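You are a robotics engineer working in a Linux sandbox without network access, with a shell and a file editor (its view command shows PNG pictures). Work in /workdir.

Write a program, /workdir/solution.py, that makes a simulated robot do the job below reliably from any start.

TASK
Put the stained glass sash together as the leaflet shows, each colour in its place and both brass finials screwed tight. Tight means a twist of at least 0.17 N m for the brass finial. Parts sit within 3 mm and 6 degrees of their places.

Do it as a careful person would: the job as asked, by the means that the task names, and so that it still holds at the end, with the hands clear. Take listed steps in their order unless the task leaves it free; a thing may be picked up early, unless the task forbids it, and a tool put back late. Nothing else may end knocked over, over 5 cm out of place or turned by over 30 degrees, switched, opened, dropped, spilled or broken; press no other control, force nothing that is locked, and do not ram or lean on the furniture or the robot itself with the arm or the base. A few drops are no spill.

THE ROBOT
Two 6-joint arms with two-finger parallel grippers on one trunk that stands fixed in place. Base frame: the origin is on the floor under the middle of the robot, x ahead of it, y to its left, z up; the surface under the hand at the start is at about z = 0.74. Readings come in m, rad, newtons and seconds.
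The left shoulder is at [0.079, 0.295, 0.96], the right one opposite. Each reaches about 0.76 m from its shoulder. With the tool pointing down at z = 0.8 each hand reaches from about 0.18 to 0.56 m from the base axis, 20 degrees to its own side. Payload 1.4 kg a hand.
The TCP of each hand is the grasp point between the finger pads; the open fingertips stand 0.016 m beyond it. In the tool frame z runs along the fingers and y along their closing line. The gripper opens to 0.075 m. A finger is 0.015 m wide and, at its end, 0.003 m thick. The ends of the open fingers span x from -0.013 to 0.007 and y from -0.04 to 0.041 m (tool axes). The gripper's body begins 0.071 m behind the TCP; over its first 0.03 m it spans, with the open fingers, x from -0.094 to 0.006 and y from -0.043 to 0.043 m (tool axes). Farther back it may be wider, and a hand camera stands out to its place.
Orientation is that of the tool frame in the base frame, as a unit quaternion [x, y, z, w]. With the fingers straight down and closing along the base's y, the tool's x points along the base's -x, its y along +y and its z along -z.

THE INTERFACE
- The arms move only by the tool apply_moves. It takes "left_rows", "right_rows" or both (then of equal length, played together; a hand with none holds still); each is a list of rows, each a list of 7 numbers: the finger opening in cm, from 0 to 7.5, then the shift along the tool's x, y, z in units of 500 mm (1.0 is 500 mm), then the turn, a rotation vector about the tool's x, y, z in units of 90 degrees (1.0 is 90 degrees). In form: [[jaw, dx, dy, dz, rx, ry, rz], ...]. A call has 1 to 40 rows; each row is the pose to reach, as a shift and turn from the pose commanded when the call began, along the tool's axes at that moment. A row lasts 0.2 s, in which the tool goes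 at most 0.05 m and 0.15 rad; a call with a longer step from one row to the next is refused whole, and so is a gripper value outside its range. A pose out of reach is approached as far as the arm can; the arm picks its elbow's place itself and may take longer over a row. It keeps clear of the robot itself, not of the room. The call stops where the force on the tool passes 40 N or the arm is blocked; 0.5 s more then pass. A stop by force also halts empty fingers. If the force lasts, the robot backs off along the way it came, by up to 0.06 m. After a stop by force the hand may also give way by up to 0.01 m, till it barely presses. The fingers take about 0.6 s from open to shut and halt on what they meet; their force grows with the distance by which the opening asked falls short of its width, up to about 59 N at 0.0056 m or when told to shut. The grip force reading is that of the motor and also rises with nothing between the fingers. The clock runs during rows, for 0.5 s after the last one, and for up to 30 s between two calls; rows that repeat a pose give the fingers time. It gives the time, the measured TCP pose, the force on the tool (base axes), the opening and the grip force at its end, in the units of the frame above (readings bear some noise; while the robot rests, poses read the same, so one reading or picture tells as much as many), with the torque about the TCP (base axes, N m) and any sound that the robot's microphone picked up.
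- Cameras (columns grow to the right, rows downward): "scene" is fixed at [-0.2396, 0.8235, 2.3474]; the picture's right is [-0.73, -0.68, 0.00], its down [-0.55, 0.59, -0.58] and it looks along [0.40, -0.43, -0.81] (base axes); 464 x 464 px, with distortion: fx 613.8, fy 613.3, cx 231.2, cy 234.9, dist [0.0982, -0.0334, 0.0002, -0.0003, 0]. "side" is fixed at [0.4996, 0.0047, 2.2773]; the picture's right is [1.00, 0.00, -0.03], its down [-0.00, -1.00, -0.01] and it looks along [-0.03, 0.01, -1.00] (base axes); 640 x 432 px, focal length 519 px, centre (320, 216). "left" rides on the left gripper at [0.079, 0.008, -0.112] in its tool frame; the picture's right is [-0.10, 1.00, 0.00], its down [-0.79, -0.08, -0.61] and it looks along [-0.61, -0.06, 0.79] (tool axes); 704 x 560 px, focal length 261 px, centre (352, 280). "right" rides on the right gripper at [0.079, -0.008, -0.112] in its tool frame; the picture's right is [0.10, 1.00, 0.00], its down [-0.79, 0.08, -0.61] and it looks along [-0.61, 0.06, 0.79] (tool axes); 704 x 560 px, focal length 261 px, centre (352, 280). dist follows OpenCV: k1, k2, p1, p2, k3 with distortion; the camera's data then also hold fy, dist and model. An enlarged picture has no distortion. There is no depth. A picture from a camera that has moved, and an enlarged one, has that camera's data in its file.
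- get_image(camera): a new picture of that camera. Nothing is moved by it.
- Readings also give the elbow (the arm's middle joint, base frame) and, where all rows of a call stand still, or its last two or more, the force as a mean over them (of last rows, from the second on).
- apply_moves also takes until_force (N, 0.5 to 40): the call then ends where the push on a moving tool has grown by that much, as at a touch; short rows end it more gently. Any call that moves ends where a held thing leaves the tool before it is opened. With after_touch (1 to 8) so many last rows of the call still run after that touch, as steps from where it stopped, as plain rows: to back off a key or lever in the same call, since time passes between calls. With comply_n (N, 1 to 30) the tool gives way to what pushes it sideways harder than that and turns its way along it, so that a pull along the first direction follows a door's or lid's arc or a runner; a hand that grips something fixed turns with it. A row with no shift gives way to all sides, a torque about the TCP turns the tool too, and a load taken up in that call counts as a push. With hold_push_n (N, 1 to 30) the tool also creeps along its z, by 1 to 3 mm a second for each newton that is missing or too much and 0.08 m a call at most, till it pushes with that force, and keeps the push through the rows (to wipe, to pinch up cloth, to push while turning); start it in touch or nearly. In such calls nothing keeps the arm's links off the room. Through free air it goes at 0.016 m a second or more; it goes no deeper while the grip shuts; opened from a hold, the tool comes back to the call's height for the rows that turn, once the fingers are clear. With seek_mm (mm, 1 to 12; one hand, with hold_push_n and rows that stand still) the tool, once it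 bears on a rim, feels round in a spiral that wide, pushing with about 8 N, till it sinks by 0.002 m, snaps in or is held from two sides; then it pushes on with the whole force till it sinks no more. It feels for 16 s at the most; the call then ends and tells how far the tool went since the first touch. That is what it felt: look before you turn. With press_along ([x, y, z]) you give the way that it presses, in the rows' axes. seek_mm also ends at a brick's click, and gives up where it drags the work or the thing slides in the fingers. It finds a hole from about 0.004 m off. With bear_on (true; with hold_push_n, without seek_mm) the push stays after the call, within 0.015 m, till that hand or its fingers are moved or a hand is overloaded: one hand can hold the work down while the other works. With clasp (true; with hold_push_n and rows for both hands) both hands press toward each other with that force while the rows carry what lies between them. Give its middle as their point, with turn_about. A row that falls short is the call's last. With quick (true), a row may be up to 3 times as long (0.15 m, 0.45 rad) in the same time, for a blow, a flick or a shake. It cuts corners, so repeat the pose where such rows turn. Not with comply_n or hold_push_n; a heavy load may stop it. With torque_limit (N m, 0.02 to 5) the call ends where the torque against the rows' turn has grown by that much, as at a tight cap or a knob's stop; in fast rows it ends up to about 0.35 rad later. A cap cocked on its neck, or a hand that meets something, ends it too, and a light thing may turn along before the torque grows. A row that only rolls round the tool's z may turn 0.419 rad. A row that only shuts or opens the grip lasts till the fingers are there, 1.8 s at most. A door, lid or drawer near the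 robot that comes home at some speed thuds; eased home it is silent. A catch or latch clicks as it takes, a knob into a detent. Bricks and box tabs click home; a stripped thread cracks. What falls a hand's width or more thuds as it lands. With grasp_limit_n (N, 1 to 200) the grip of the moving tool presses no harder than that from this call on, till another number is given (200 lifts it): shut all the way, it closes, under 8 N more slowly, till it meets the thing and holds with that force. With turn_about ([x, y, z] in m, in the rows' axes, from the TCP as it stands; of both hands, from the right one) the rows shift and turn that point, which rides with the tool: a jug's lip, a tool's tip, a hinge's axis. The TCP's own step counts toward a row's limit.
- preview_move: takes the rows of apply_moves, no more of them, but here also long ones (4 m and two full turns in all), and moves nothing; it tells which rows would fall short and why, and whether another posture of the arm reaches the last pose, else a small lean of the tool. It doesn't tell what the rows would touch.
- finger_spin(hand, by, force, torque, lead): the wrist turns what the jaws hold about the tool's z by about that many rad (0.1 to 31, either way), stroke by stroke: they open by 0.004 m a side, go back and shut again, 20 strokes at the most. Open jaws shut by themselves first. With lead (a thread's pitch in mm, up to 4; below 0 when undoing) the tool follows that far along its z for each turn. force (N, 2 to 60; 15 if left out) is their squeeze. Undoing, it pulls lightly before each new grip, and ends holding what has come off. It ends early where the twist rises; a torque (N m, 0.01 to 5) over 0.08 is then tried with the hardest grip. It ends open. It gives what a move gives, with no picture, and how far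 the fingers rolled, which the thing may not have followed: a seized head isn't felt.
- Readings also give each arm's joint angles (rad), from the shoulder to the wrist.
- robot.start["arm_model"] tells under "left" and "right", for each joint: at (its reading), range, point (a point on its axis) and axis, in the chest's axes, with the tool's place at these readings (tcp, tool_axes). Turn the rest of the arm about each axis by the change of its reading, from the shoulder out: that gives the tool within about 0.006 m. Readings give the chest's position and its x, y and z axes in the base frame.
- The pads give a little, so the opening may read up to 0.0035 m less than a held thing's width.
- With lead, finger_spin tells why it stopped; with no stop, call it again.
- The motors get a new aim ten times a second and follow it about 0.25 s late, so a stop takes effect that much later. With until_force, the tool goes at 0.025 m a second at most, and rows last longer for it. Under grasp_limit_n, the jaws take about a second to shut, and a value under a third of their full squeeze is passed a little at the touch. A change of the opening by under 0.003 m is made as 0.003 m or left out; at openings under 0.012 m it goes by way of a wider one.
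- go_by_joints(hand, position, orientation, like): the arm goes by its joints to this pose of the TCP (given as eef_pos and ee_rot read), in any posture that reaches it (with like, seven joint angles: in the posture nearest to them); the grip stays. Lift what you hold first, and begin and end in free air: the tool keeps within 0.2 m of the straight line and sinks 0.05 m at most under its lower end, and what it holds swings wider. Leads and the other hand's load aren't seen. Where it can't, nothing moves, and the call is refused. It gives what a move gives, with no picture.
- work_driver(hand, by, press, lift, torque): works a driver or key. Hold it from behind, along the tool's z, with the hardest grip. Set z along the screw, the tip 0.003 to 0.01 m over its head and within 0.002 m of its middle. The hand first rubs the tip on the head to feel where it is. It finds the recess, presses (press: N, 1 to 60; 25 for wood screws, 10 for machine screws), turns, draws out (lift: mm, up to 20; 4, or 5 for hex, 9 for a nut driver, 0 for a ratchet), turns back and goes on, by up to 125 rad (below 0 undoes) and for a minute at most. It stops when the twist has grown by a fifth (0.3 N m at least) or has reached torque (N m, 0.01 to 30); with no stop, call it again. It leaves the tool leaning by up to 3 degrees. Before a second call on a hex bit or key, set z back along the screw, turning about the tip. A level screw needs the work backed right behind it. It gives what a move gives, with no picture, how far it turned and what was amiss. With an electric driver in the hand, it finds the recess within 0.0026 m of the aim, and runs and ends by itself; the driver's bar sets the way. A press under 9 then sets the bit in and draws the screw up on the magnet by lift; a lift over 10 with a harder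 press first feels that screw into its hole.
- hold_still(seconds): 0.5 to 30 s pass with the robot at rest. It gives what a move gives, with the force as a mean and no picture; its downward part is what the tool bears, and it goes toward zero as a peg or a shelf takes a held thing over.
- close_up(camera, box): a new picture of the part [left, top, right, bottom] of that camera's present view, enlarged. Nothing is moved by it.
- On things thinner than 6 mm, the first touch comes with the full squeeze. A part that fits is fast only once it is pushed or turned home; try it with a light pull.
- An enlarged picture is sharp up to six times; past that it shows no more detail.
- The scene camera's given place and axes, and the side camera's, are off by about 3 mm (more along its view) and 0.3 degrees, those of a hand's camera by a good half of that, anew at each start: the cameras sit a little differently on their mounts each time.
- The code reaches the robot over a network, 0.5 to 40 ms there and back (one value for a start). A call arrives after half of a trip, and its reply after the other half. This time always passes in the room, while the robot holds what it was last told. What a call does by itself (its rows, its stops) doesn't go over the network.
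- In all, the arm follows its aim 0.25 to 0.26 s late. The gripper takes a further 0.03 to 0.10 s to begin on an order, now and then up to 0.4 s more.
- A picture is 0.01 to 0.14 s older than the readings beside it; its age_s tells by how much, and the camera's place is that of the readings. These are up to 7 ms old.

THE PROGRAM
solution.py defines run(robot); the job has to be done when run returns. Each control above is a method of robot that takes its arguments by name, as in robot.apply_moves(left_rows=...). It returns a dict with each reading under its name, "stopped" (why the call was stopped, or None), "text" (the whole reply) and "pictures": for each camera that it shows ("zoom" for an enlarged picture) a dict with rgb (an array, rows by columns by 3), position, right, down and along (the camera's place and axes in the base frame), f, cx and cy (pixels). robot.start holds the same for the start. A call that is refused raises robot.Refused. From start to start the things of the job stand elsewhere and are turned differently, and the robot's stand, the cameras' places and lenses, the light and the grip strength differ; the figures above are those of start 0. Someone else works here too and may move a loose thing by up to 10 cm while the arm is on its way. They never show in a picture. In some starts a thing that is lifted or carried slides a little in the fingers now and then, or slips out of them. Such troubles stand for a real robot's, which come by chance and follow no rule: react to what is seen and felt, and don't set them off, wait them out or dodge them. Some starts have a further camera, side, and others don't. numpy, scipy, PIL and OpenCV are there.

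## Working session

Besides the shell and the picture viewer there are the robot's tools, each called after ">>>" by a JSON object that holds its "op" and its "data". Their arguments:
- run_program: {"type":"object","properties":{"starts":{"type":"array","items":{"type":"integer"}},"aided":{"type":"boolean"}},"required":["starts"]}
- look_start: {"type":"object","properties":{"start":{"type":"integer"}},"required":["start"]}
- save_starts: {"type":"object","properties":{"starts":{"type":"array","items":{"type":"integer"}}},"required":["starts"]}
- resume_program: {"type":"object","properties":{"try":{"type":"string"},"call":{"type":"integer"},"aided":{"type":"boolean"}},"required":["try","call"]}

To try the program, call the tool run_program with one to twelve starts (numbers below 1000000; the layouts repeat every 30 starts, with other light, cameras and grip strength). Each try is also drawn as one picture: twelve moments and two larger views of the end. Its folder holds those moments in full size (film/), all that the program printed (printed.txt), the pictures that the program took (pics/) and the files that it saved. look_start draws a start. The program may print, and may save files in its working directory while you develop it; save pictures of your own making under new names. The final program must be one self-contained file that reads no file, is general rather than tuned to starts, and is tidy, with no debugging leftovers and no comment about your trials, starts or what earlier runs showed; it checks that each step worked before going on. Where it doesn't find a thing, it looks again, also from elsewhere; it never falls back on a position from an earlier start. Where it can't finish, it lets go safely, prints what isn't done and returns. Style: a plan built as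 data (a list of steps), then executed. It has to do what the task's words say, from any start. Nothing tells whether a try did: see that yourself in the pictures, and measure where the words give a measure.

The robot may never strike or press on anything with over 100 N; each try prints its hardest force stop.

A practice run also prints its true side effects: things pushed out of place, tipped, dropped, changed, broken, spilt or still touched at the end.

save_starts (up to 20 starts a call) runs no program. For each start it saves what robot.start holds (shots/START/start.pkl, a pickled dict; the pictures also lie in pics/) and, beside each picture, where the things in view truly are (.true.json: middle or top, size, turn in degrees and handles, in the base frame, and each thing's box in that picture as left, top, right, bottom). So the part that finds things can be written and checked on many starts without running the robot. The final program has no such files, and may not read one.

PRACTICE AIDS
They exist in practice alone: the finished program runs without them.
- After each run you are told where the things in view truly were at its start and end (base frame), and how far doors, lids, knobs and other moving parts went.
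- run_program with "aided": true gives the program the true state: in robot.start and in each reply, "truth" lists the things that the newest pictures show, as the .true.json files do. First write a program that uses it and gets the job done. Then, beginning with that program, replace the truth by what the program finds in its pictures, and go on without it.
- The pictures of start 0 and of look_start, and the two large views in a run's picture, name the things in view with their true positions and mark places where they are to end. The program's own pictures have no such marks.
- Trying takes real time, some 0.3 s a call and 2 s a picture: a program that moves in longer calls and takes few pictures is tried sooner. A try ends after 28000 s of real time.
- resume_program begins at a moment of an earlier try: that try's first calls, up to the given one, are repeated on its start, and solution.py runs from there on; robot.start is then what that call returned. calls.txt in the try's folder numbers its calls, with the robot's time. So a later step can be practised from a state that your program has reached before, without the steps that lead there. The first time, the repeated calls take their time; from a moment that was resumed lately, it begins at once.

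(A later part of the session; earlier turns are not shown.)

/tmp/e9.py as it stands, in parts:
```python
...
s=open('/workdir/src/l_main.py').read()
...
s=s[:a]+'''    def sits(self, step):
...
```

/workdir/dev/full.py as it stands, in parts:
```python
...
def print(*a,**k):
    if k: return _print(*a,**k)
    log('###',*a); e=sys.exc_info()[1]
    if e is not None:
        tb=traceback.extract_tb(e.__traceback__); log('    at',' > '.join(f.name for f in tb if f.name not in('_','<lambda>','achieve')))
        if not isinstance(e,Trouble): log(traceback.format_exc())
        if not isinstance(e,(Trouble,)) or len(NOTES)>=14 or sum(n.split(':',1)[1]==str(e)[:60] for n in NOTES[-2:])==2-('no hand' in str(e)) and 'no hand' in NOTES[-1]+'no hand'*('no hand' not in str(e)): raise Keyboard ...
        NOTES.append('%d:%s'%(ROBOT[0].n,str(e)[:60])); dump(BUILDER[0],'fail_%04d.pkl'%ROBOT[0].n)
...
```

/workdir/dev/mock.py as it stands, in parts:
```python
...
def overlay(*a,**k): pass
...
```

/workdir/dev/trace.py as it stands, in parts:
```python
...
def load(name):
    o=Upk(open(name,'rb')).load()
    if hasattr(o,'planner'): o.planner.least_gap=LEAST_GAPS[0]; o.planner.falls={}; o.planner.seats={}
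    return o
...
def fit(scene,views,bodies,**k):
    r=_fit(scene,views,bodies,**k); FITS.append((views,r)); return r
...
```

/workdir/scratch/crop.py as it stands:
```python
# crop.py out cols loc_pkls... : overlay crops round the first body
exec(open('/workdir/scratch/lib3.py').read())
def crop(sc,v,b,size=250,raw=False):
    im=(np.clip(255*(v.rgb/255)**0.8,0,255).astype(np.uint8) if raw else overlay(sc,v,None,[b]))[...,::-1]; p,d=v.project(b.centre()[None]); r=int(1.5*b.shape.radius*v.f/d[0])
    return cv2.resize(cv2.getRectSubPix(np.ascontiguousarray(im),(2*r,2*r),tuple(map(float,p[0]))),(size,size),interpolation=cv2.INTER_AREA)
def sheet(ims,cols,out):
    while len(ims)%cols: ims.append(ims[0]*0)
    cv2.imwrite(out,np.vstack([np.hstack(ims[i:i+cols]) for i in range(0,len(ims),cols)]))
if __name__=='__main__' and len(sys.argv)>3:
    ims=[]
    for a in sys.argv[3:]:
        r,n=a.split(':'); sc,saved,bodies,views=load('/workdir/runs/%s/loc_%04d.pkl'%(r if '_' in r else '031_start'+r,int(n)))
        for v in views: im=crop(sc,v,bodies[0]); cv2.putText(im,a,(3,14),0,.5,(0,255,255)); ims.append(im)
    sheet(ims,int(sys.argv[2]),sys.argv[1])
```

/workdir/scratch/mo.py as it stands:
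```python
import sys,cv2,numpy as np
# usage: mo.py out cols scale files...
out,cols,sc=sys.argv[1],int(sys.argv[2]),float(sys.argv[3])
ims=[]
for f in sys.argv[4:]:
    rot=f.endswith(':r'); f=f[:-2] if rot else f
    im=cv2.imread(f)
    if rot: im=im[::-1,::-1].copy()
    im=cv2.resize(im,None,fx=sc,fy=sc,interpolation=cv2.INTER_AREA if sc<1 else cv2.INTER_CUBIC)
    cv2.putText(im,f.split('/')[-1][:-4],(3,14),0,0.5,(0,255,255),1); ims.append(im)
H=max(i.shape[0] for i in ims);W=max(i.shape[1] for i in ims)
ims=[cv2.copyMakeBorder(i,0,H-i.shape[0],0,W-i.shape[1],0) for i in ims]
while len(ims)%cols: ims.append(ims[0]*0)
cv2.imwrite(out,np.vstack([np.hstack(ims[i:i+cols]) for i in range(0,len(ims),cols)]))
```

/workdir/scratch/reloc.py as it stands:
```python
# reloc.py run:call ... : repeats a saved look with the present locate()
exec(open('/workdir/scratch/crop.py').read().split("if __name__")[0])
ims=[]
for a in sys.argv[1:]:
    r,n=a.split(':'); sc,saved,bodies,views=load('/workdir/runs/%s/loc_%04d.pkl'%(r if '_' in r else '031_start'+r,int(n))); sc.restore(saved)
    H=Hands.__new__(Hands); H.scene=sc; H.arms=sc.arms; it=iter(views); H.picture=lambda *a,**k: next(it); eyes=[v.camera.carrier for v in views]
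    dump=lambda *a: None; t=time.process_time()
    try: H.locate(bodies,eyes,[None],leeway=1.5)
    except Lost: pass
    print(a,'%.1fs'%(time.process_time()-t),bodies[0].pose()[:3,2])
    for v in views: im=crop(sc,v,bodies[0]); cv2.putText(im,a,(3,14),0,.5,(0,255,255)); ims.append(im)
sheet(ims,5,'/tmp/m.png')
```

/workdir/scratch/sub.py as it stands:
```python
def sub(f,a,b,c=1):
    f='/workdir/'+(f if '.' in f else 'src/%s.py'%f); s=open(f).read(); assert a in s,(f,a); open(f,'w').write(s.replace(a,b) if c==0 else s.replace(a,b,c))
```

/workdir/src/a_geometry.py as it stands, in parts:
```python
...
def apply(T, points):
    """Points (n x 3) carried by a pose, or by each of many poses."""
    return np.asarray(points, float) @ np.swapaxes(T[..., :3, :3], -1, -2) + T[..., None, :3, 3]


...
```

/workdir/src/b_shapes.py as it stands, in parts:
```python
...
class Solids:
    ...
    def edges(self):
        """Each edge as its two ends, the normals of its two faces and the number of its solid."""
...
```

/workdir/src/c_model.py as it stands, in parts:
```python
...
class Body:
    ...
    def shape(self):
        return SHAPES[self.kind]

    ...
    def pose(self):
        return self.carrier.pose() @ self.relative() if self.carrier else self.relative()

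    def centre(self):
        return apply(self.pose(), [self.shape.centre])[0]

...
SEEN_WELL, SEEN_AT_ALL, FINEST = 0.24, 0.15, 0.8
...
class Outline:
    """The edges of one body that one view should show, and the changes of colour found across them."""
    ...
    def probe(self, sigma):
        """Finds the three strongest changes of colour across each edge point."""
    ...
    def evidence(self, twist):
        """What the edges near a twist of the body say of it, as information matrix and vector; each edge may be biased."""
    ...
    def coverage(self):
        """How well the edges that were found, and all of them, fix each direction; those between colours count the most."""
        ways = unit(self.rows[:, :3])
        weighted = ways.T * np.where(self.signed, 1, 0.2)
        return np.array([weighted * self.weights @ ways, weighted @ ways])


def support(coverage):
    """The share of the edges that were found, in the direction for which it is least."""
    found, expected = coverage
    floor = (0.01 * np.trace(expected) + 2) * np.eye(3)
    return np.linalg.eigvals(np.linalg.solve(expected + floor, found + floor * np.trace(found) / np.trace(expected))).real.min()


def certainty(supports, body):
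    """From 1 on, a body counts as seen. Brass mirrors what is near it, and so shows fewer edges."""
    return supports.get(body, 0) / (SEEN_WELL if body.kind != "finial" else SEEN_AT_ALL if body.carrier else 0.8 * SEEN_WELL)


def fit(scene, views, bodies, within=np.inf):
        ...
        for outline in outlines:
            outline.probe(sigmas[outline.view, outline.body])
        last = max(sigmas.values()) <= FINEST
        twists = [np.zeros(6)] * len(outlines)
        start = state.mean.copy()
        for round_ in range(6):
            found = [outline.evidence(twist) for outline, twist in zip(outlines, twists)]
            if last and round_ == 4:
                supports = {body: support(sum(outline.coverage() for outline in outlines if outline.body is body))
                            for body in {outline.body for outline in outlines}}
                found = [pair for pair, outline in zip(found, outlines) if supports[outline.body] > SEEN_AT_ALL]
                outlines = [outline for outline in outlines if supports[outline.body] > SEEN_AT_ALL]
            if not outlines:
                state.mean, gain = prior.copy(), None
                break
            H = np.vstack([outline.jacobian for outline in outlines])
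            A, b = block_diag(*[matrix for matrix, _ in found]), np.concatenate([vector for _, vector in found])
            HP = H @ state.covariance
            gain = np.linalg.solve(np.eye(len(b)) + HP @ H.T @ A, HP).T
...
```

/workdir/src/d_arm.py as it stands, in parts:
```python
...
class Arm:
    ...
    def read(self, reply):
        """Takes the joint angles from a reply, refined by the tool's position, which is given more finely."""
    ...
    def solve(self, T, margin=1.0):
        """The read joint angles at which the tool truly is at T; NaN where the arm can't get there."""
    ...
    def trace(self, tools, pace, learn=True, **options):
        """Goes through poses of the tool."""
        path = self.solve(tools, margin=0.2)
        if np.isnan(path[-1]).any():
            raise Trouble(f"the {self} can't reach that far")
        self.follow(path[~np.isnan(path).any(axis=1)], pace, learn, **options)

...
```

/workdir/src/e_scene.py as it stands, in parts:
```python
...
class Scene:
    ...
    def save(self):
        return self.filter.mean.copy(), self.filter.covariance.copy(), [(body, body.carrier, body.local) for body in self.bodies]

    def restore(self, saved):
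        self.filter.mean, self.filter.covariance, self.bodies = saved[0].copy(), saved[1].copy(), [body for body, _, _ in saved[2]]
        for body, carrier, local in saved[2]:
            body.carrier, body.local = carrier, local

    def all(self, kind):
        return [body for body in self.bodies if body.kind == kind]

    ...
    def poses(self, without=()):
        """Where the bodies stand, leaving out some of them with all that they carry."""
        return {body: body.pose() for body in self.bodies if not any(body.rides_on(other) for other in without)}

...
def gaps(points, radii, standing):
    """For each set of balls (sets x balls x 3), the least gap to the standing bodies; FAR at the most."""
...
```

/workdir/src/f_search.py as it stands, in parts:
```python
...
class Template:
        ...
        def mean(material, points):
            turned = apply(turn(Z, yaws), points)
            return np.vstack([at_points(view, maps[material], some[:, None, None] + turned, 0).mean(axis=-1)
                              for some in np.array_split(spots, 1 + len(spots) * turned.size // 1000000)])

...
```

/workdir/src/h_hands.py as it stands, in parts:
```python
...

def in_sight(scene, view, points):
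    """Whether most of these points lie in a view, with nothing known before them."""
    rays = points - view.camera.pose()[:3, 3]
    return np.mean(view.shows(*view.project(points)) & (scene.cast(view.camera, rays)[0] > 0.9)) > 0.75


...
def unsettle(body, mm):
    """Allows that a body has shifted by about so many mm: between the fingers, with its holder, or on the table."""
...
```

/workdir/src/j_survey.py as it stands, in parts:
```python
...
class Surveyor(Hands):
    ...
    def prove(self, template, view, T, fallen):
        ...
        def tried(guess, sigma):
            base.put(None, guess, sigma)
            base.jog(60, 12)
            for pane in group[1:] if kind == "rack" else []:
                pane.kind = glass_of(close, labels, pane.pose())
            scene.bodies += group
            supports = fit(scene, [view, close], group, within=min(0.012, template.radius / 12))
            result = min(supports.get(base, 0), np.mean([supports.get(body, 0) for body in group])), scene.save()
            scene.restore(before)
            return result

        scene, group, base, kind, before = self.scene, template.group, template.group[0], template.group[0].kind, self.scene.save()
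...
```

View /tmp/m.png

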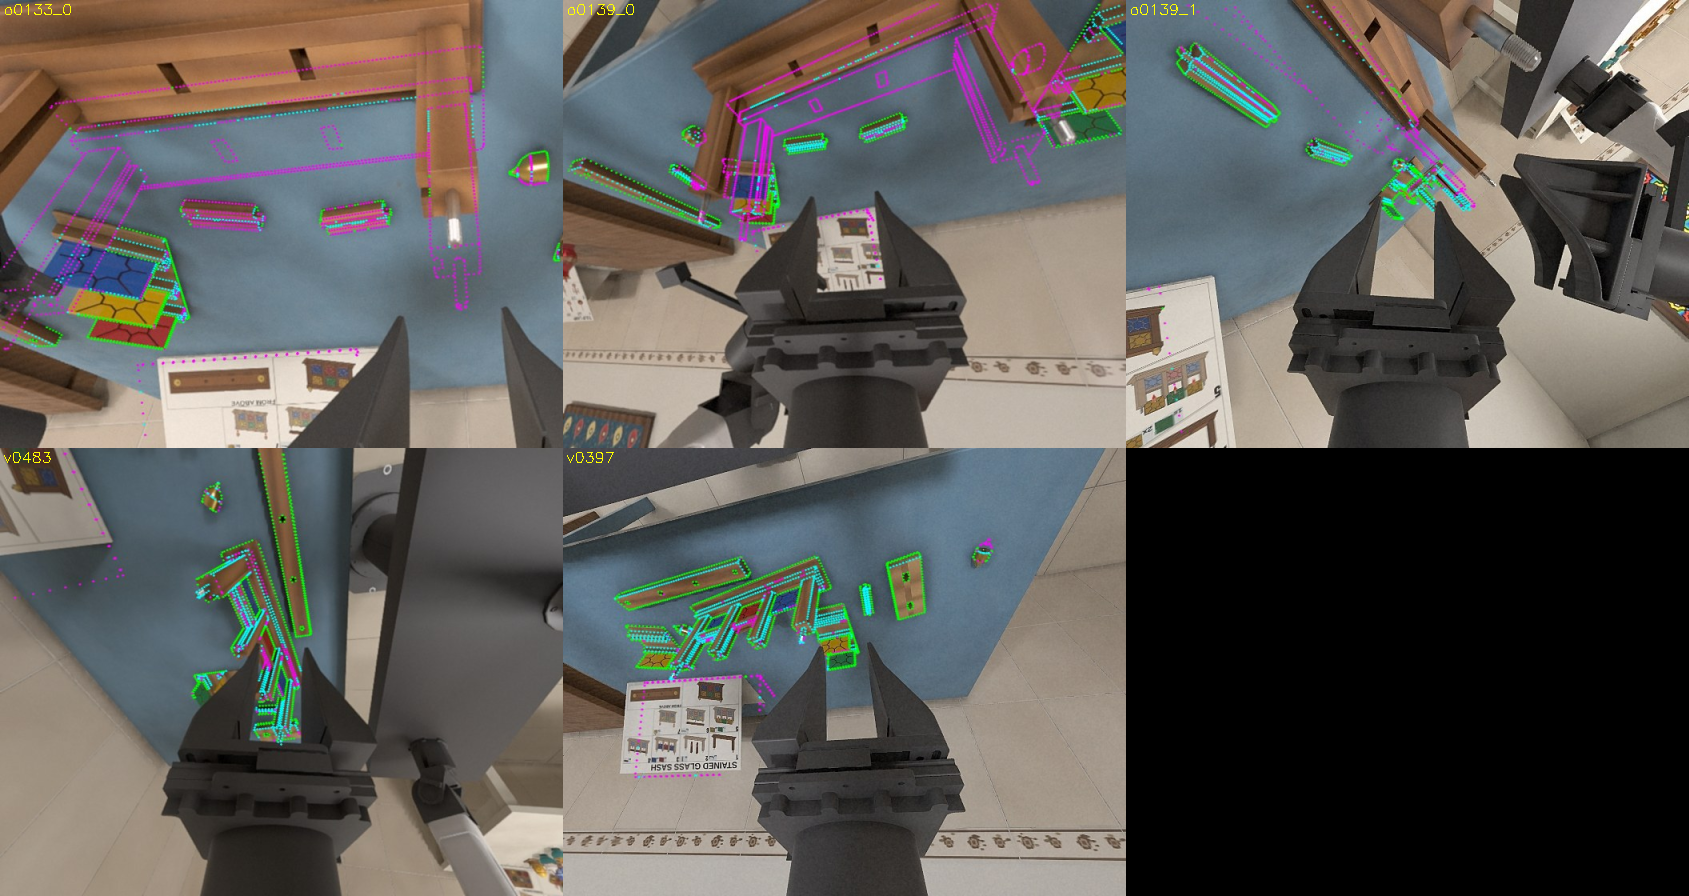

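```bash
cd /workdir && cat src/e_scene.py | sed -n 1,110p; cat scratch/lib3.py
```

```text
# ---------------------------------------------------------------------------------------------------------------------
# The scene: what stands where, what a ray meets, and how far a hand stays from it all.

FAR, ARMS_APART = 0.03, 0.045
ROBOT_BODY = Solids([grid((-0.25, 0.187), (-0.415, 0.415), (0, 0.925)), grid((-0.2, 0.03), span(0.16), (0.9, 2)),
                     *[grid(span(0.12, 0.06), span(0.12, 0.3 * side), (0.9, 1.02)) for side in SIDE.values()]])


class NoWay(Trouble):
    """No free path was found."""


class Scene:
    def __init__(self, robot):
        self.filter, self.bodies, self.table = Filter(), [], None
        self.arms = [Arm(robot, self.filter, hand) for hand in SIDE]
        self.arms[0].other, self.arms[1].other = self.arms[::-1]

    def add(self, kind, carrier, local, sigma):
        self.bodies.append(Body(self.filter, kind, carrier, local, sigma))
        return self.bodies[-1]

    def save(self):
        return self.filter.mean.copy(), self.filter.covariance.copy(), [(body, body.carrier, body.local) for body in self.bodies]

    def restore(self, saved):
        self.filter.mean, self.filter.covariance, self.bodies = saved[0].copy(), saved[1].copy(), [body for body, _, _ in saved[2]]
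        for body, carrier, local in saved[2]:
            body.carrier, body.local = carrier, local

    def all(self, kind):
        return [body for body in self.bodies if body.kind == kind]

    def held(self, arm):
        return next((body for body in self.bodies if body.carrier is arm), None)

    def poses(self, without=()):
        """Where the bodies stand, leaving out some of them with all that they carry."""
        return {body: body.pose() for body in self.bodies if not any(body.rides_on(other) for other in without)}

    def inside_table(self, points):
        """How far within the table's rim points lie."""
        if self.table is None:
            return np.ones(points.shape[:-1])
        return -(points[..., :2] @ self.table[:, :2].T + self.table[:, 2]).max(axis=-1)

    def cast(self, camera, rays):
        """How far each ray from a camera gets, as a multiple of the ray, and the material that it meets."""
        origin = camera.pose()[:3, 3]
        nearest = (TABLE_Z - 2 * MM - origin[2]) / np.minimum(rays[:, 2], -1e-6)
        material = np.where(self.inside_table(origin + nearest[:, None] * rays) > 0, TABLE, UNKNOWN)
        if not len(rays):
            return nearest, material
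        for body, T in self.poses().items():
            ball = np.r_[apply(T, [body.shape.centre])[0], body.shape.radius]
            near = np.flatnonzero((ball_hits(origin, rays, ball[None]) < nearest) | (np.linalg.norm(ball[:3] - origin) < ball[3]))
            if len(near):
                t = body.shape.hits(apply(inverse(T), [origin])[0], rays[near] @ T[:3, :3])
                material[near[t < nearest[near]]] = body.shape.material
                nearest[near] = np.minimum(nearest[near], t)
        for arm in self.arms:
            balls = arm.balls(which=slice(None))
            balls[:, 3] += 1.5 * MM if arm.camera is camera else 3 * MM
            t = ball_hits(origin, rays, balls[np.linalg.norm(balls[:, :3] - origin, axis=1) > balls[:, 3] + 0.02])
            material[t < nearest] = UNKNOWN
            nearest = np.minimum(nearest, t)
        return nearest, material


def gaps(points, radii, standing):
    """For each set of balls (sets x balls x 3), the least gap to the standing bodies; FAR at the most."""
    least = np.full(len(points), FAR)
    radii = np.broadcast_to(radii, points.shape[:2])
    low = np.nonzero(points[..., 2] - radii < max([apply(T, b.shape.box)[:, 2].max() for b, T in standing.items()], default=0) + FAR)
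    sets, points, radii = low[0], points[low], radii[low]
    for body, T in standing.items():
        box = apply(T, body.shape.box)
        near = np.flatnonzero(np.abs(points[:, 1] - box[:, 1].mean()) < np.ptp(box[:, 1]) / 2 + radii + FAR)
        near = near[np.all(np.abs(points[near] - box.mean(axis=0)) < np.ptp(box, axis=0) / 2 + radii[near, None] + FAR, axis=1)]
        if len(near):
            np.minimum.at(least, sets[near], body.shape.rough.distance(apply(inverse(T), points[near])) - radii[near])
    return least


def hand_gaps(arm, q, opening, standing, table_allowance=0.0):
    """For each posture, the least gap between the arm and the bodies, the table or the robot's own body."""
    links = arm.links(q)
    centres, radii = arm_balls(links)
    points, radii = np.concatenate([apply(links[:, 6], hand_balls(opening)[..., :3]), centres], axis=1), np.r_[SHUT_HAND[:, 3], radii]
    own = ROBOT_BODY.distance(points[:, COARSE].reshape(-1, 3)).reshape(len(q), -1) - radii[COARSE]
    table = points[..., 2] - radii - TABLE_Z + table_allowance
    return np.min([gaps(points, radii, standing), own.min(axis=1), table.min(axis=1)], axis=0)


def arm_gaps(arm, q, balls, load=np.zeros((0, 3))):
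    """For each posture, the least gap between the arm with its load and the balls of the other arm."""
    links, hand = arm.links(q), np.vstack([hand_balls(arm.width)[COARSE], np.pad(load[::6], ((0, 0), (0, 1)), constant_values=0.01)])
    centres, radii = arm_balls(links)
    points, radii = np.concatenate([apply(links[:, 6], hand[:, :3]), centres], axis=1), np.r_[hand[:, 3], radii]
    nearest = (cdist(points.reshape(-1, 3), balls[:, :3]) - balls[:, 3]).min(axis=1)
    return (nearest.reshape(len(q), -1) - radii).min(axis=1)


def load_points(scene, body):
    """Points on a body and on all that it carries, in its own axes."""
    back = inverse(body.pose())
    return np.vstack([apply(back @ other.pose(), other.shape.skin) for other in scene.bodies if other.rides_on(body)])

exec(open('/workdir/scratch/lib2.py').read()); os.makedirs('/tmp/mock',exist_ok=True); os.chdir('/tmp/mock')
exec(compile(open('/workdir/dev/trace.py').read(),'trace','exec'))
class Dummy: n=0;t=0
ROBOT[0]=Dummy()
```

```bash
cd /workdir && cat > scratch/cov.py <<'EOF'
# cov.py run:call ... : coverage per axis of the first body for each hypothesis
exec(open('/workdir/scratch/crop.py').read().split("if __name__")[0])
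_sup=support; COV=[]
def support(c): COV.append(c); return _sup(c)
for a in sys.argv[1:]:
    r,n=a.split(':'); sc,saved,bodies,views=load('/workdir/runs/%s/loc_%04d.pkl'%(r,int(n))); sc.restore(saved)
    b=bodies[0]; unsettle(b,1.5); s=fit(sc,views,sc.bodies); print(a,{str(k):round(v,2) for k,v in s.items()})
    for v in views:
        o=Outline(v,b,sc,True); o.probe(FINEST); o.evidence(np.zeros(6)); f,e=o.coverage()
        print('  ',v.camera.kind,len(o.rows),'found',np.diag(f).round(0),'exp',np.diag(e).round(0),'signed n',o.signed.sum(),'w %.2f'%o.weights[o.signed].mean(),'unsigned w %.2f'%o.weights[~o.signed].mean(),'mean rgb',v.rgb.mean((0,1)).round())
        overlay(sc,v,'/tmp/c_%s_%s.jpg'%(n,v.camera.kind),[b])
EOF
OMP_NUM_THREADS=1 python scratch/cov.py 032_start214:389 032_start214:394; python scratch/mo.py /tmp/m.png 2 1 /tmp/c_389_left.jpg /tmp/c_389_right.jpg
```

```text
032_start214:389 {'rack': np.float64(0.52), 'cross bar': np.float64(0.39), 'head rail': np.float64(0.34), 'frame': np.float64(0.6), 'upright': np.float64(0.62)}
   right 120 found [0. 2. 0.] exp [ 1. 21.  1.] signed n 0 w nan unsigned w 0.09 mean rgb [71. 65. 60.]
   left 306 found [ 1. 18. 54.] exp [ 2. 31. 92.] signed n 79 w 0.68 unsigned w 0.44 mean rgb [89. 58. 53.]
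032_start214:394 {'rack': np.float64(0.02), 'cross bar': np.float64(0.26), 'upright': np.float64(0.58), 'frame': np.float64(0.57), 'head rail': np.float64(0.07)}
   left 307 found [ 1. 18. 54.] exp [ 2. 30. 92.] signed n 79 w 0.68 unsigned w 0.44 mean rgb [87. 57. 52.]
   right 243 found [ 0. 14.  0.] exp [ 2. 46.  1.] signed n 0 w nan unsigned w 0.30 mean rgb [80. 72. 66.]/workdir/scratch/cov.py:10: RuntimeWarning: Mean of empty slice.
  print('  ',v.camera.kind,len(o.rows),'found',np.diag(f).round(0),'exp',np.diag(e).round(0),'signed n',o.signed.sum(),'w %.2f'%o.weights[o.signed].mean(),'unsigned w %.2f'%o.weights[~o.signed].mean(),'mean rgb',v.rgb.mean((0,1)).round())
numpy/_core/_methods.py:144: RuntimeWarning: invalid value encountered in scalar divide
  ret = ret.dtype.type(ret / rcount)
```

View /tmp/m.png

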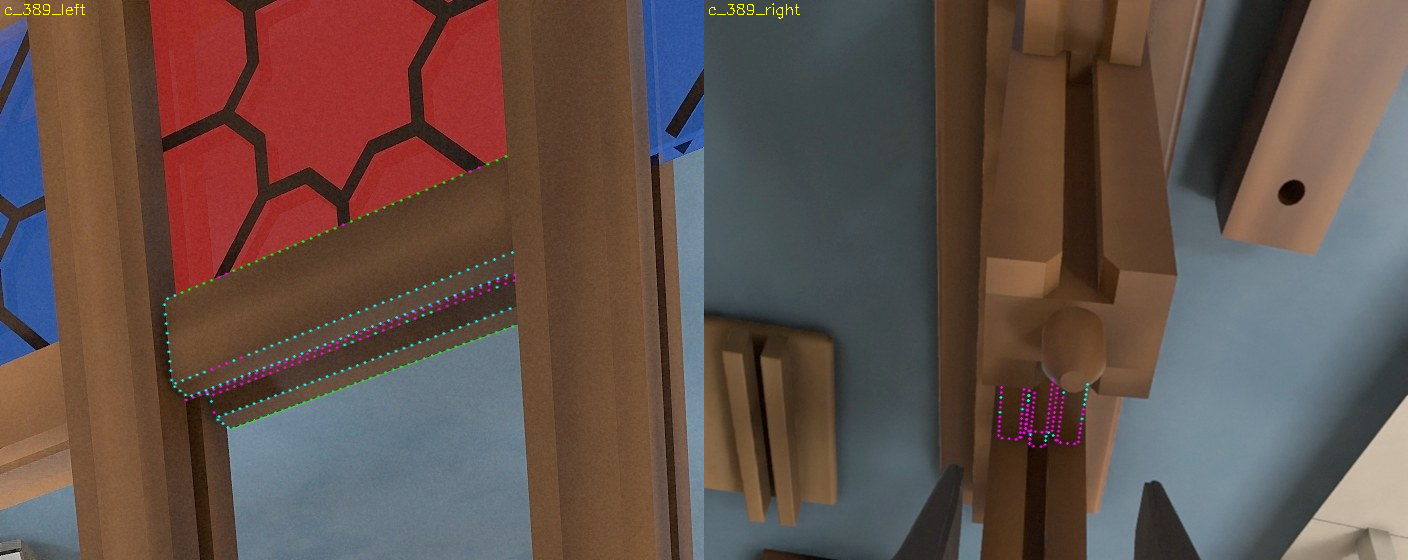

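```bash
cd /workdir && python - <<'EOF'
exec(open('scratch/sub.py').read())
sub('c_model','''def support(coverage):
    """The share of the edges that were found, in the direction for which it is least."""
    found, expected = coverage
    floor = (0.01 * np.trace(expected) + 2) * np.eye(3)
    return np.linalg.eigvals(np.linalg.solve(expected + floor, found + floor * np.trace(found) / np.trace(expected))).real.min()
''','''def support(body, outlines):
    """The share of a body's edges that were found, in the direction for which it is least. In the frame, only its height is open."""
    found, expected = sum(outline.coverage() for outline in outlines if outline.body is body)
    floor = (0.01 * np.trace(expected) + 2) * np.eye(3)
    shares = np.array([expected + floor, found + floor * np.trace(found) / np.trace(expected)])
    return np.linalg.eigvals(np.linalg.solve(*shares[:, 2:, 2:] if str(body.carrier) == "frame" else shares)).real.min()
''')
sub('c_model','''                supports = {body: support(sum(outline.coverage() for outline in outlines if outline.body is body))
                            for body in {outline.body for outline in outlines}}
''','''                supports = {body: support(body, outlines) for body in {outline.body for outline in outlines}}
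''')
sub('c_model','''    """From 1 on, a body counts as seen. Brass mirrors what is near it, and so shows fewer edges."""
    return supports.get(body, 0) / (SEEN_WELL if body.kind != "finial" else SEEN_AT_ALL if body.carrier else 0.8 * SEEN_WELL)''','''    """From 1 on, a body counts as seen. Brass mirrors what is near it, and so shows fewer edges; of the frame, no more than
    a stud may show beside the head rail."""
    share = max(supports.get(body, 0), 0, *[supports[rail] for rail in supports if rail.kind == "head rail" and rail.carrier is body])
    return share / (SEEN_WELL if body.kind != "finial" else SEEN_AT_ALL if body.carrier else 0.8 * SEEN_WELL)''')
sub('j_survey','''            result = min(supports.get(base, 0), np.mean([supports.get(body, 0) for body in group])), scene.save()
            scene.restore(before)
            return result
''','''            share, after = min(supports.get(base, 0), np.mean([supports.get(body, 0) for body in group])), scene.save()
            points = apply(base.pose(), base.shape.skin)
            scene.restore(before)
            return share * (not fallen or in_sight(scene, close, points, 0.5)), after
''')
sub('h_hands','''def in_sight(scene, view, points):
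    """Whether most of these points lie in a view, with nothing known before them."""''','''def in_sight(scene, view, points, share=0.75):
    """Whether a share of these points lies in a view, with nothing known before them."""''')
sub('h_hands',"[0] > 0.9)) > 0.75","[0] > 0.9)) > share")
EOF
grep -h "END" runs/032_*/log.txt | sed 's/{.*}//' ; cat src/f_search.py
```

```text
[90 200s w691] END 1  cpu 152.150250851
[91 170s w550] END 1  cpu 91.459741842
[876 1627s w3296] END 19  cpu 390.722843201
[1043 1938s w3929] END 19  cpu 502.640961616
[1068 1800s w3696] END 19  cpu 427.662323129
[933 1713s w3599] END 19  cpu 404.953812807
[611 1241s w2625] END 8  cpu 612.771828784
[1069 1771s w3574] END 19  cpu 373.414618341
[1051 1844s w3682] END 19  cpu 414.240192589
[874 1662s w3338] END 19  cpu 425.667866665
[933 1750s w3618] END 19  cpu 429.474250124
[814 1365s w2664] END 16  cpu 305.204811645


# ---------------------------------------------------------------------------------------------------------------------
# Searching. Pixels are sorted by their hue, as log(red / green) and log(blue / green) less those of the table; a group of
# parts is then tried at many poses against the pixels that no known body explains.

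HUES = np.array([[TABLE, 0, 0], [TABLE, 0.08, -0.07], [PAPER, 0.22, -0.14], [PAPER, 0.34, -0.27], [WOOD, 0.52, -0.46],
                 [WOOD, 0.66, -0.62], [BRASS, 0.18, -0.4], [BRASS, 0.22, -0.6], [BRASS, 0.38, -0.66], [BRASS, 0.5, -0.98],
                 [YELLOW, 0.53, -1.35], [RED, 1.35, -0.2], [GREEN, -0.6, -0.65], [BLUE, -0.15, 0.45]])
FINIAL_LYING = shift([-7.5 * MM, 0, 12.3 * MM]) @ turn(Y, np.pi / 2)
FINIAL_NOSE_DOWN = shift([-6.9 * MM, 0, 17 * MM]) @ turn(Y, 113 * DEG)
RESTS = {"finial": [FINIAL_LYING, FINIAL_NOSE_DOWN, np.eye(4)],
         "cross bar": [np.eye(4), shift([0, 7 * MM, 10 * MM]) @ turn(X, np.pi / 2)],
         "head rail": [np.eye(4), shift([0, 10 * MM, 15 * MM]) @ turn(X, np.pi / 2)],
         "upright": [shift([-85 * MM, 0, 10 * MM]) @ turn(Y, np.pi / 2), shift([0, 85 * MM, 12 * MM]) @ turn(X, np.pi / 2)],
         **{colour + " pane": [shift([0, 32 * MM, 2 * MM]) @ turn(X, np.pi / 2)] for colour in GLASS}}
CONTENTS = {"rack": [("blue pane", shift([0, k * RACK_PITCH * MM, 6 * MM])) for k in (-1, 0, 1)],
            "block": [("upright", shift([0, s * 35 * MM, 6 * MM])) for s in (-1, 1)]}
SPOTS = grid(np.arange(0.1, 1.2, 0.01), np.arange(-1, 1, 0.01), [TABLE_Z]).reshape(110, 200, 3)


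def rest_of(kind, T):
    """The way of lying or standing that is nearest to a pose."""
    rest = max(RESTS.get(kind, [np.eye(4)]), key=lambda rest: abs(rest[2, :3] @ T[2, :3]))
    return turn(X, np.pi * (rest[2, :3] @ T[2, :3] < 0)) @ rest


def at_rest(kind, T):
    """The pose in which a body comes to rest on the table when it is let go at T."""
    rest = rest_of(kind, T)
    T = T @ inverse(rest)
    yaw = np.arctan2(T[1, 0] - T[0, 1], T[0, 0] + T[1, 1])
    T = shift([*T[:2, 3], 0]) @ turn(Z, yaw % np.pi if kind == "frame" else yaw) @ rest
    return shift((TABLE_Z - apply(T, SHAPES[kind].vertices)[:, 2].min()) * Z) @ T


def log_colours(view):
    logs = np.log(cv2.blur(view.rgb, (3, 3)) + np.float32(8))
    return logs - logs[..., [1]] * [1, 0, 1]


def at_points(view, image, points, outside):
    """What an image of a view holds at points of the room."""
    pixels, depths = view.project(points)
    column, row = np.moveaxis(np.clip(np.rint(pixels), 0, view.size - 1).astype(int), -1, 0)
    return np.where(view.shows(pixels, depths), image[row, column], outside)


def table_colour(view):
    points = grid(np.arange(0.3, 0.6, 0.01), np.arange(-0.5, 0.5, 0.01), [TABLE_Z])
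    colours = np.column_stack([at_points(view, channel, points, np.nan) for channel in np.moveaxis(log_colours(view), -1, 0)])
    colours = colours[~np.isnan(colours[:, 0])]
    return np.median(colours[np.argsort(colours[:, 0] - colours[:, 2])[:len(colours) // 2]], axis=0)


def materials_in(view):
    """The material of each pixel. What is grey and dark may be the robot, and so may hide anything."""
    colours = log_colours(view) - view.camera.table_colour
    labels = HUES[cdist(colours[..., ::2].reshape(-1, 2), HUES[:, 1:]).argmin(axis=1), 0].astype(np.uint8).reshape(colours.shape[:2])
    return np.where((labels == PAPER) & (colours[..., 1] < 0.15), np.uint8(UNKNOWN), labels)


def silhouette(view, parts):
    """The pixels that some solids, each with its pose, cover."""
    covered = np.zeros(view.size[::-1], np.uint8)
    for solids, T in parts:
        for hull in solids.hulls:
            pixels, depths = view.project(apply(T, hull.points))
            if depths.min() > 0.03:
                cv2.fillConvexPoly(covered, cv2.convexHull(np.rint(pixels).astype(np.int32)), 1)
    return covered


def unexplained(view, labels, scene):
    """The materials of the pixels, with those of the known parts blanked out; glass before a wooden part stays."""
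    poses, size = scene.poses(scene.all("leaflet")), 2 * int(view.f / 130) + 1
    for wooden, kept in ((True, [TABLE, *GLASS.values()]), (False, [TABLE])):
        covered = silhouette(view, [(body.shape.rough, T) for body, T in poses.items() if (body.shape.material == WOOD) == wooden])
        labels = np.where((cv2.dilate(covered, np.ones((size, size))) > 0) & ~np.isin(labels, kept), np.uint8(UNKNOWN), labels)
    return labels


def leaning(kind, T, eye):
    """Poses that look from the eye much like the flat pose T, but with one side or both lying on something low."""
    shape, flat = SHAPES[kind], T @ inverse(rest_of(kind, T))
    middle, sizes = apply(T, [shape.centre])[0], np.ptp(apply(rest_of(kind, T), shape.box), axis=0)
    tilts = [(turn(flat[:3, axis], side * np.arcsin(rise / sizes[1 - axis])), rise / 2)
             for axis in (0, 1) for side in (-1, 1) for rise in (0.01, 0.024) if sizes[1 - axis] > 0.05]
    return [shift(middle + (eye - middle) * rise / (eye - middle)[2]) @ tilt @ shift(-middle) @ T for tilt, rise in [*tilts, (np.eye(4), 0.02)]]


def largest_patch(marks):
    """The spots of SPOTS that make up the largest solid patch of the marked ones."""
    _, pieces, sizes, _ = cv2.connectedComponentsWithStats(cv2.morphologyEx(np.uint8(marks), cv2.MORPH_OPEN, np.ones((4, 4))))
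    return SPOTS[pieces == 1 + np.argmax([*sizes[1:, -1], 0])]


class Template:
    """Points in a body at rest and in those it carries, which should show their materials, and points round it, which shouldn't."""

    def __init__(self, group, rest):
        self.group, self.rest, self.material = group, rest, group[0].shape.material
        parts = [(body.shape, rest @ inverse(group[0].pose()) @ body.pose()) for body in group]
        self.inner = [(shape.material, apply(T, shape.inner)) for shape, T in parts]
        self.corners = np.vstack([apply(T, shape.box) for shape, T in parts])
        foot = bounding_box(self.corners[:8])[[0, 2, 6, 4]] * [1, 1, 0]
        self.radius = np.linalg.norm(np.ptp(foot, axis=0)) / 2
        foot += np.sign(foot - foot.mean(axis=0)) * 0.014
        self.ring = np.vstack([along(a, b, self.radius / 3) for a, b in zip(foot, np.roll(foot, 1, axis=0))])

    def scores(self, view, maps, spots, yaws):
        """How well the pixels bear out each pose, by spot and yaw; 1 at best."""
        def mean(material, points):
            turned = apply(turn(Z, yaws), points)
            return np.vstack([at_points(view, maps[material], some[:, None, None] + turned, 0).mean(axis=-1)
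                              for some in np.array_split(spots, 1 + len(spots) * turned.size // 1000000)])

        inside = np.mean([mean(material, points) for material, points in self.inner], axis=0)
        return (inside - 0.7 * mean(PAPER, self.ring)) * np.minimum(1, mean(TABLE, self.ring) / 0.4)

    def search(self, scene, view, labels):
        """The best few poses on the table, each with its score."""
        labels = unexplained(view, labels, scene)
        maps = {TABLE: labels == TABLE, PAPER: np.isin(labels, (self.material, PAPER))}
        for material, _ in self.inner:
            matching = np.isin(labels, [BRASS, *GLASS.values()] if material in GLASS.values() else material)
            maps[material] = cv2.GaussianBlur(np.where(matching, 1, -1.0 * np.isin(labels, (TABLE, PAPER))), (0, 0), 1)
        step, size = max(self.radius / 14, 4 * MM), int(view.f * self.radius) | 1
        spots, yaws = grid(np.arange(0.15, 0.95, step), np.arange(-0.8, 0.8, step), [TABLE_Z]), np.arange(0, 2 * np.pi, step / self.radius)
        near = np.min([cv2.dilate(np.uint8(maps[material] > 0.3), np.ones((size, size))) for material in (self.material, TABLE)], axis=0)
        spots = spots[(at_points(view, near, spots + 0.01 * Z, 0) > 0) & (scene.inside_table(spots) > self.radius ** 2 * 2)]
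        scores = self.scores(view, maps, spots, yaws) if len(spots) else np.zeros(1)
        found = []
        while len(found) < 4 and scores.max() > 0.1:
            k, j = np.unravel_index(scores.argmax(), scores.shape)
            fine_spots, fine_yaws = spots[k] + step / 3 * grid(range(-3, 4), range(-3, 4), [0]), yaws[j] + np.linspace(-1, 1, 7) * step / self.radius
            fine = self.scores(view, maps, fine_spots, fine_yaws)
            best = np.unravel_index(fine.argmax(), fine.shape)
            found.append((fine[best], shift(fine_spots[best[0]]) @ turn(Z, fine_yaws[best[1]])))
            scores[np.linalg.norm(spots - spots[k], axis=1) < max(0.025, self.radius / 4)] = 0
        return found

    def refined(self, scene, view, labels, T):
        """For a small part in a close view, the pose near T whose silhouette covers most of what isn't table."""
        labels = unexplained(view, labels, scene)
        evidence = np.select([labels == self.material, labels == TABLE], [1, -1], 0.1).astype(np.float32)
        shape, best = self.group[0].shape, (0, T)
        for P in T @ turn(Z, np.arange(0, 360, 10) * DEG):
            drawn = silhouette(view, [(shape, P @ self.rest)])
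            x, y, w, h = cv2.boundingRect(drawn)
            if drawn.any():
                _, score, _, (left, top) = cv2.minMaxLoc(cv2.matchTemplate(evidence, np.float32(drawn[y:y + h, x:x + w]), cv2.TM_CCORR))
                rays = view.rays(view.project(P[None, :3, 3])[0] + [[0, 0], [left - x, top - y]])
                way = np.diff(rays / rays[:, 2:] * (TABLE_Z - view.camera.pose()[2, 3]), axis=0)[0]
                if score > best[0] and np.linalg.norm(way) < 0.03:
                    best = score, shift(way) @ P
        return best[1]


def glass_of(view, labels, T):
    """The kind of the pane that stands at T."""
    seen = at_points(view, labels, apply(T, grid(np.linspace(-0.03, 0.03, 15), [0], np.linspace(0.04, 0.06, 6))), UNKNOWN)
    return max(GLASS, key=lambda colour: np.sum(seen == GLASS[colour])) + " pane"
```

```bash
cd /workdir && export OMP_NUM_THREADS=1; python scratch/reloc.py 032_start214:389 032_start214:394 032_start239:571 032_start239:605 032_start239:814 032_start197:268 2>&1 | cut -c1-220; cat > /tmp/t.py <<'EOF'
exec(open('/workdir/scratch/lib3.py').read())
W=load('/workdir/runs/032_start214/fail_0532.pkl'); sc=W.scene
L=sc.all('leaflet')[0]; print(apply(L.pose(),L.shape.box).round(3))
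for b in sc.all('cross bar'):
    print(b.centre(), gaps(apply(b.pose(),b.shape.skin)[None],0,sc.poses([b])))
EOF
python /tmp/t.py; grep -n "leaflet" src/b_shapes.py; python - <<'EOF'
import json,glob
for n in (4,19,29):
    for f in glob.glob('/workdir/shots/%d/pics/*scene*.true.json'%n):
        d=json.load(open(f)); d=d if isinstance(d,list) else d.get('things',d)
        print([ (t['name'],t.get('middle'),t.get('size'),t.get('turn')) for t in d if 'leaf' in t['name'] or 'stand' in t['name']])
EOF
```

```text
[0 0s w1]   look rl cross bar 0.58 d[ 0.9 -0.3  0.5 -0.   0.2  0.2]
032_start214:389 1.0s [-0.  0.  1.]
[0 0s w2]   look lr cross bar 0.58 d[ 0.8 -0.5  0.7  0.1 -0.2  0.4]
032_start214:394 1.0s [ 0. -0.  1.]
[0 0s w3]   look rl finial 0.41 d[ 0.1  0.   0.   0.  -0.1  0. ]; frame 0.22 d[-0.2  0.   0.   0.  -0.   0.1]
032_start239:571 0.3s [ 0. -0.  1.]
[0 0s w3]   look rl finial 0.39 d[ 0.2 -0.1  0.1  0.  -0.4 -0. ]; frame 0.13 d[-0.3 -0.1 -0.   0.   0.   0.1]
032_start239:605 0.3s [-0.01 -0.    1.  ]
[0 0s w3]   look lr finial 0.42 d[-0.1  0.   0.1  0.3 -0.1 -0. ]; frame 0.20 d[ 0.8 -0.  -0.   0.   0.   0.1]
032_start239:814 0.3s [ 0.   -0.01  1.  ]
[0 0s w4]   LOST r cross bar 0.00/0.02/0.02/0.05 d[ 0.  0. -0.  0.  0.  0.]
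032_start197:268 1.1s [0. 0. 1.]
[[ 0.65 -0.08  0.74]
 [ 0.65 -0.08  1.01]
 [ 0.84 -0.1   0.74]
 [ 0.84 -0.1   1.01]
 [ 0.61 -0.5   0.74]
 [ 0.61 -0.5   1.01]
 [ 0.81 -0.52  0.74]
 [ 0.81 -0.52  1.01]]
[0.37 0.06 0.85] [0.]
[ 0.38 -0.02  0.83] [0.]
[ 0.64 -0.27  0.75] [-0.]
127:    leaflet = [prism(span(420), [(0, 0), (3, 0), (148, 274), (151, 274)]), grid(span(420), (0, 200), (0, 2))]
132:            "leaflet": Shape(PAPER, leaflet, spacing=20),
[]
[]
[]
```

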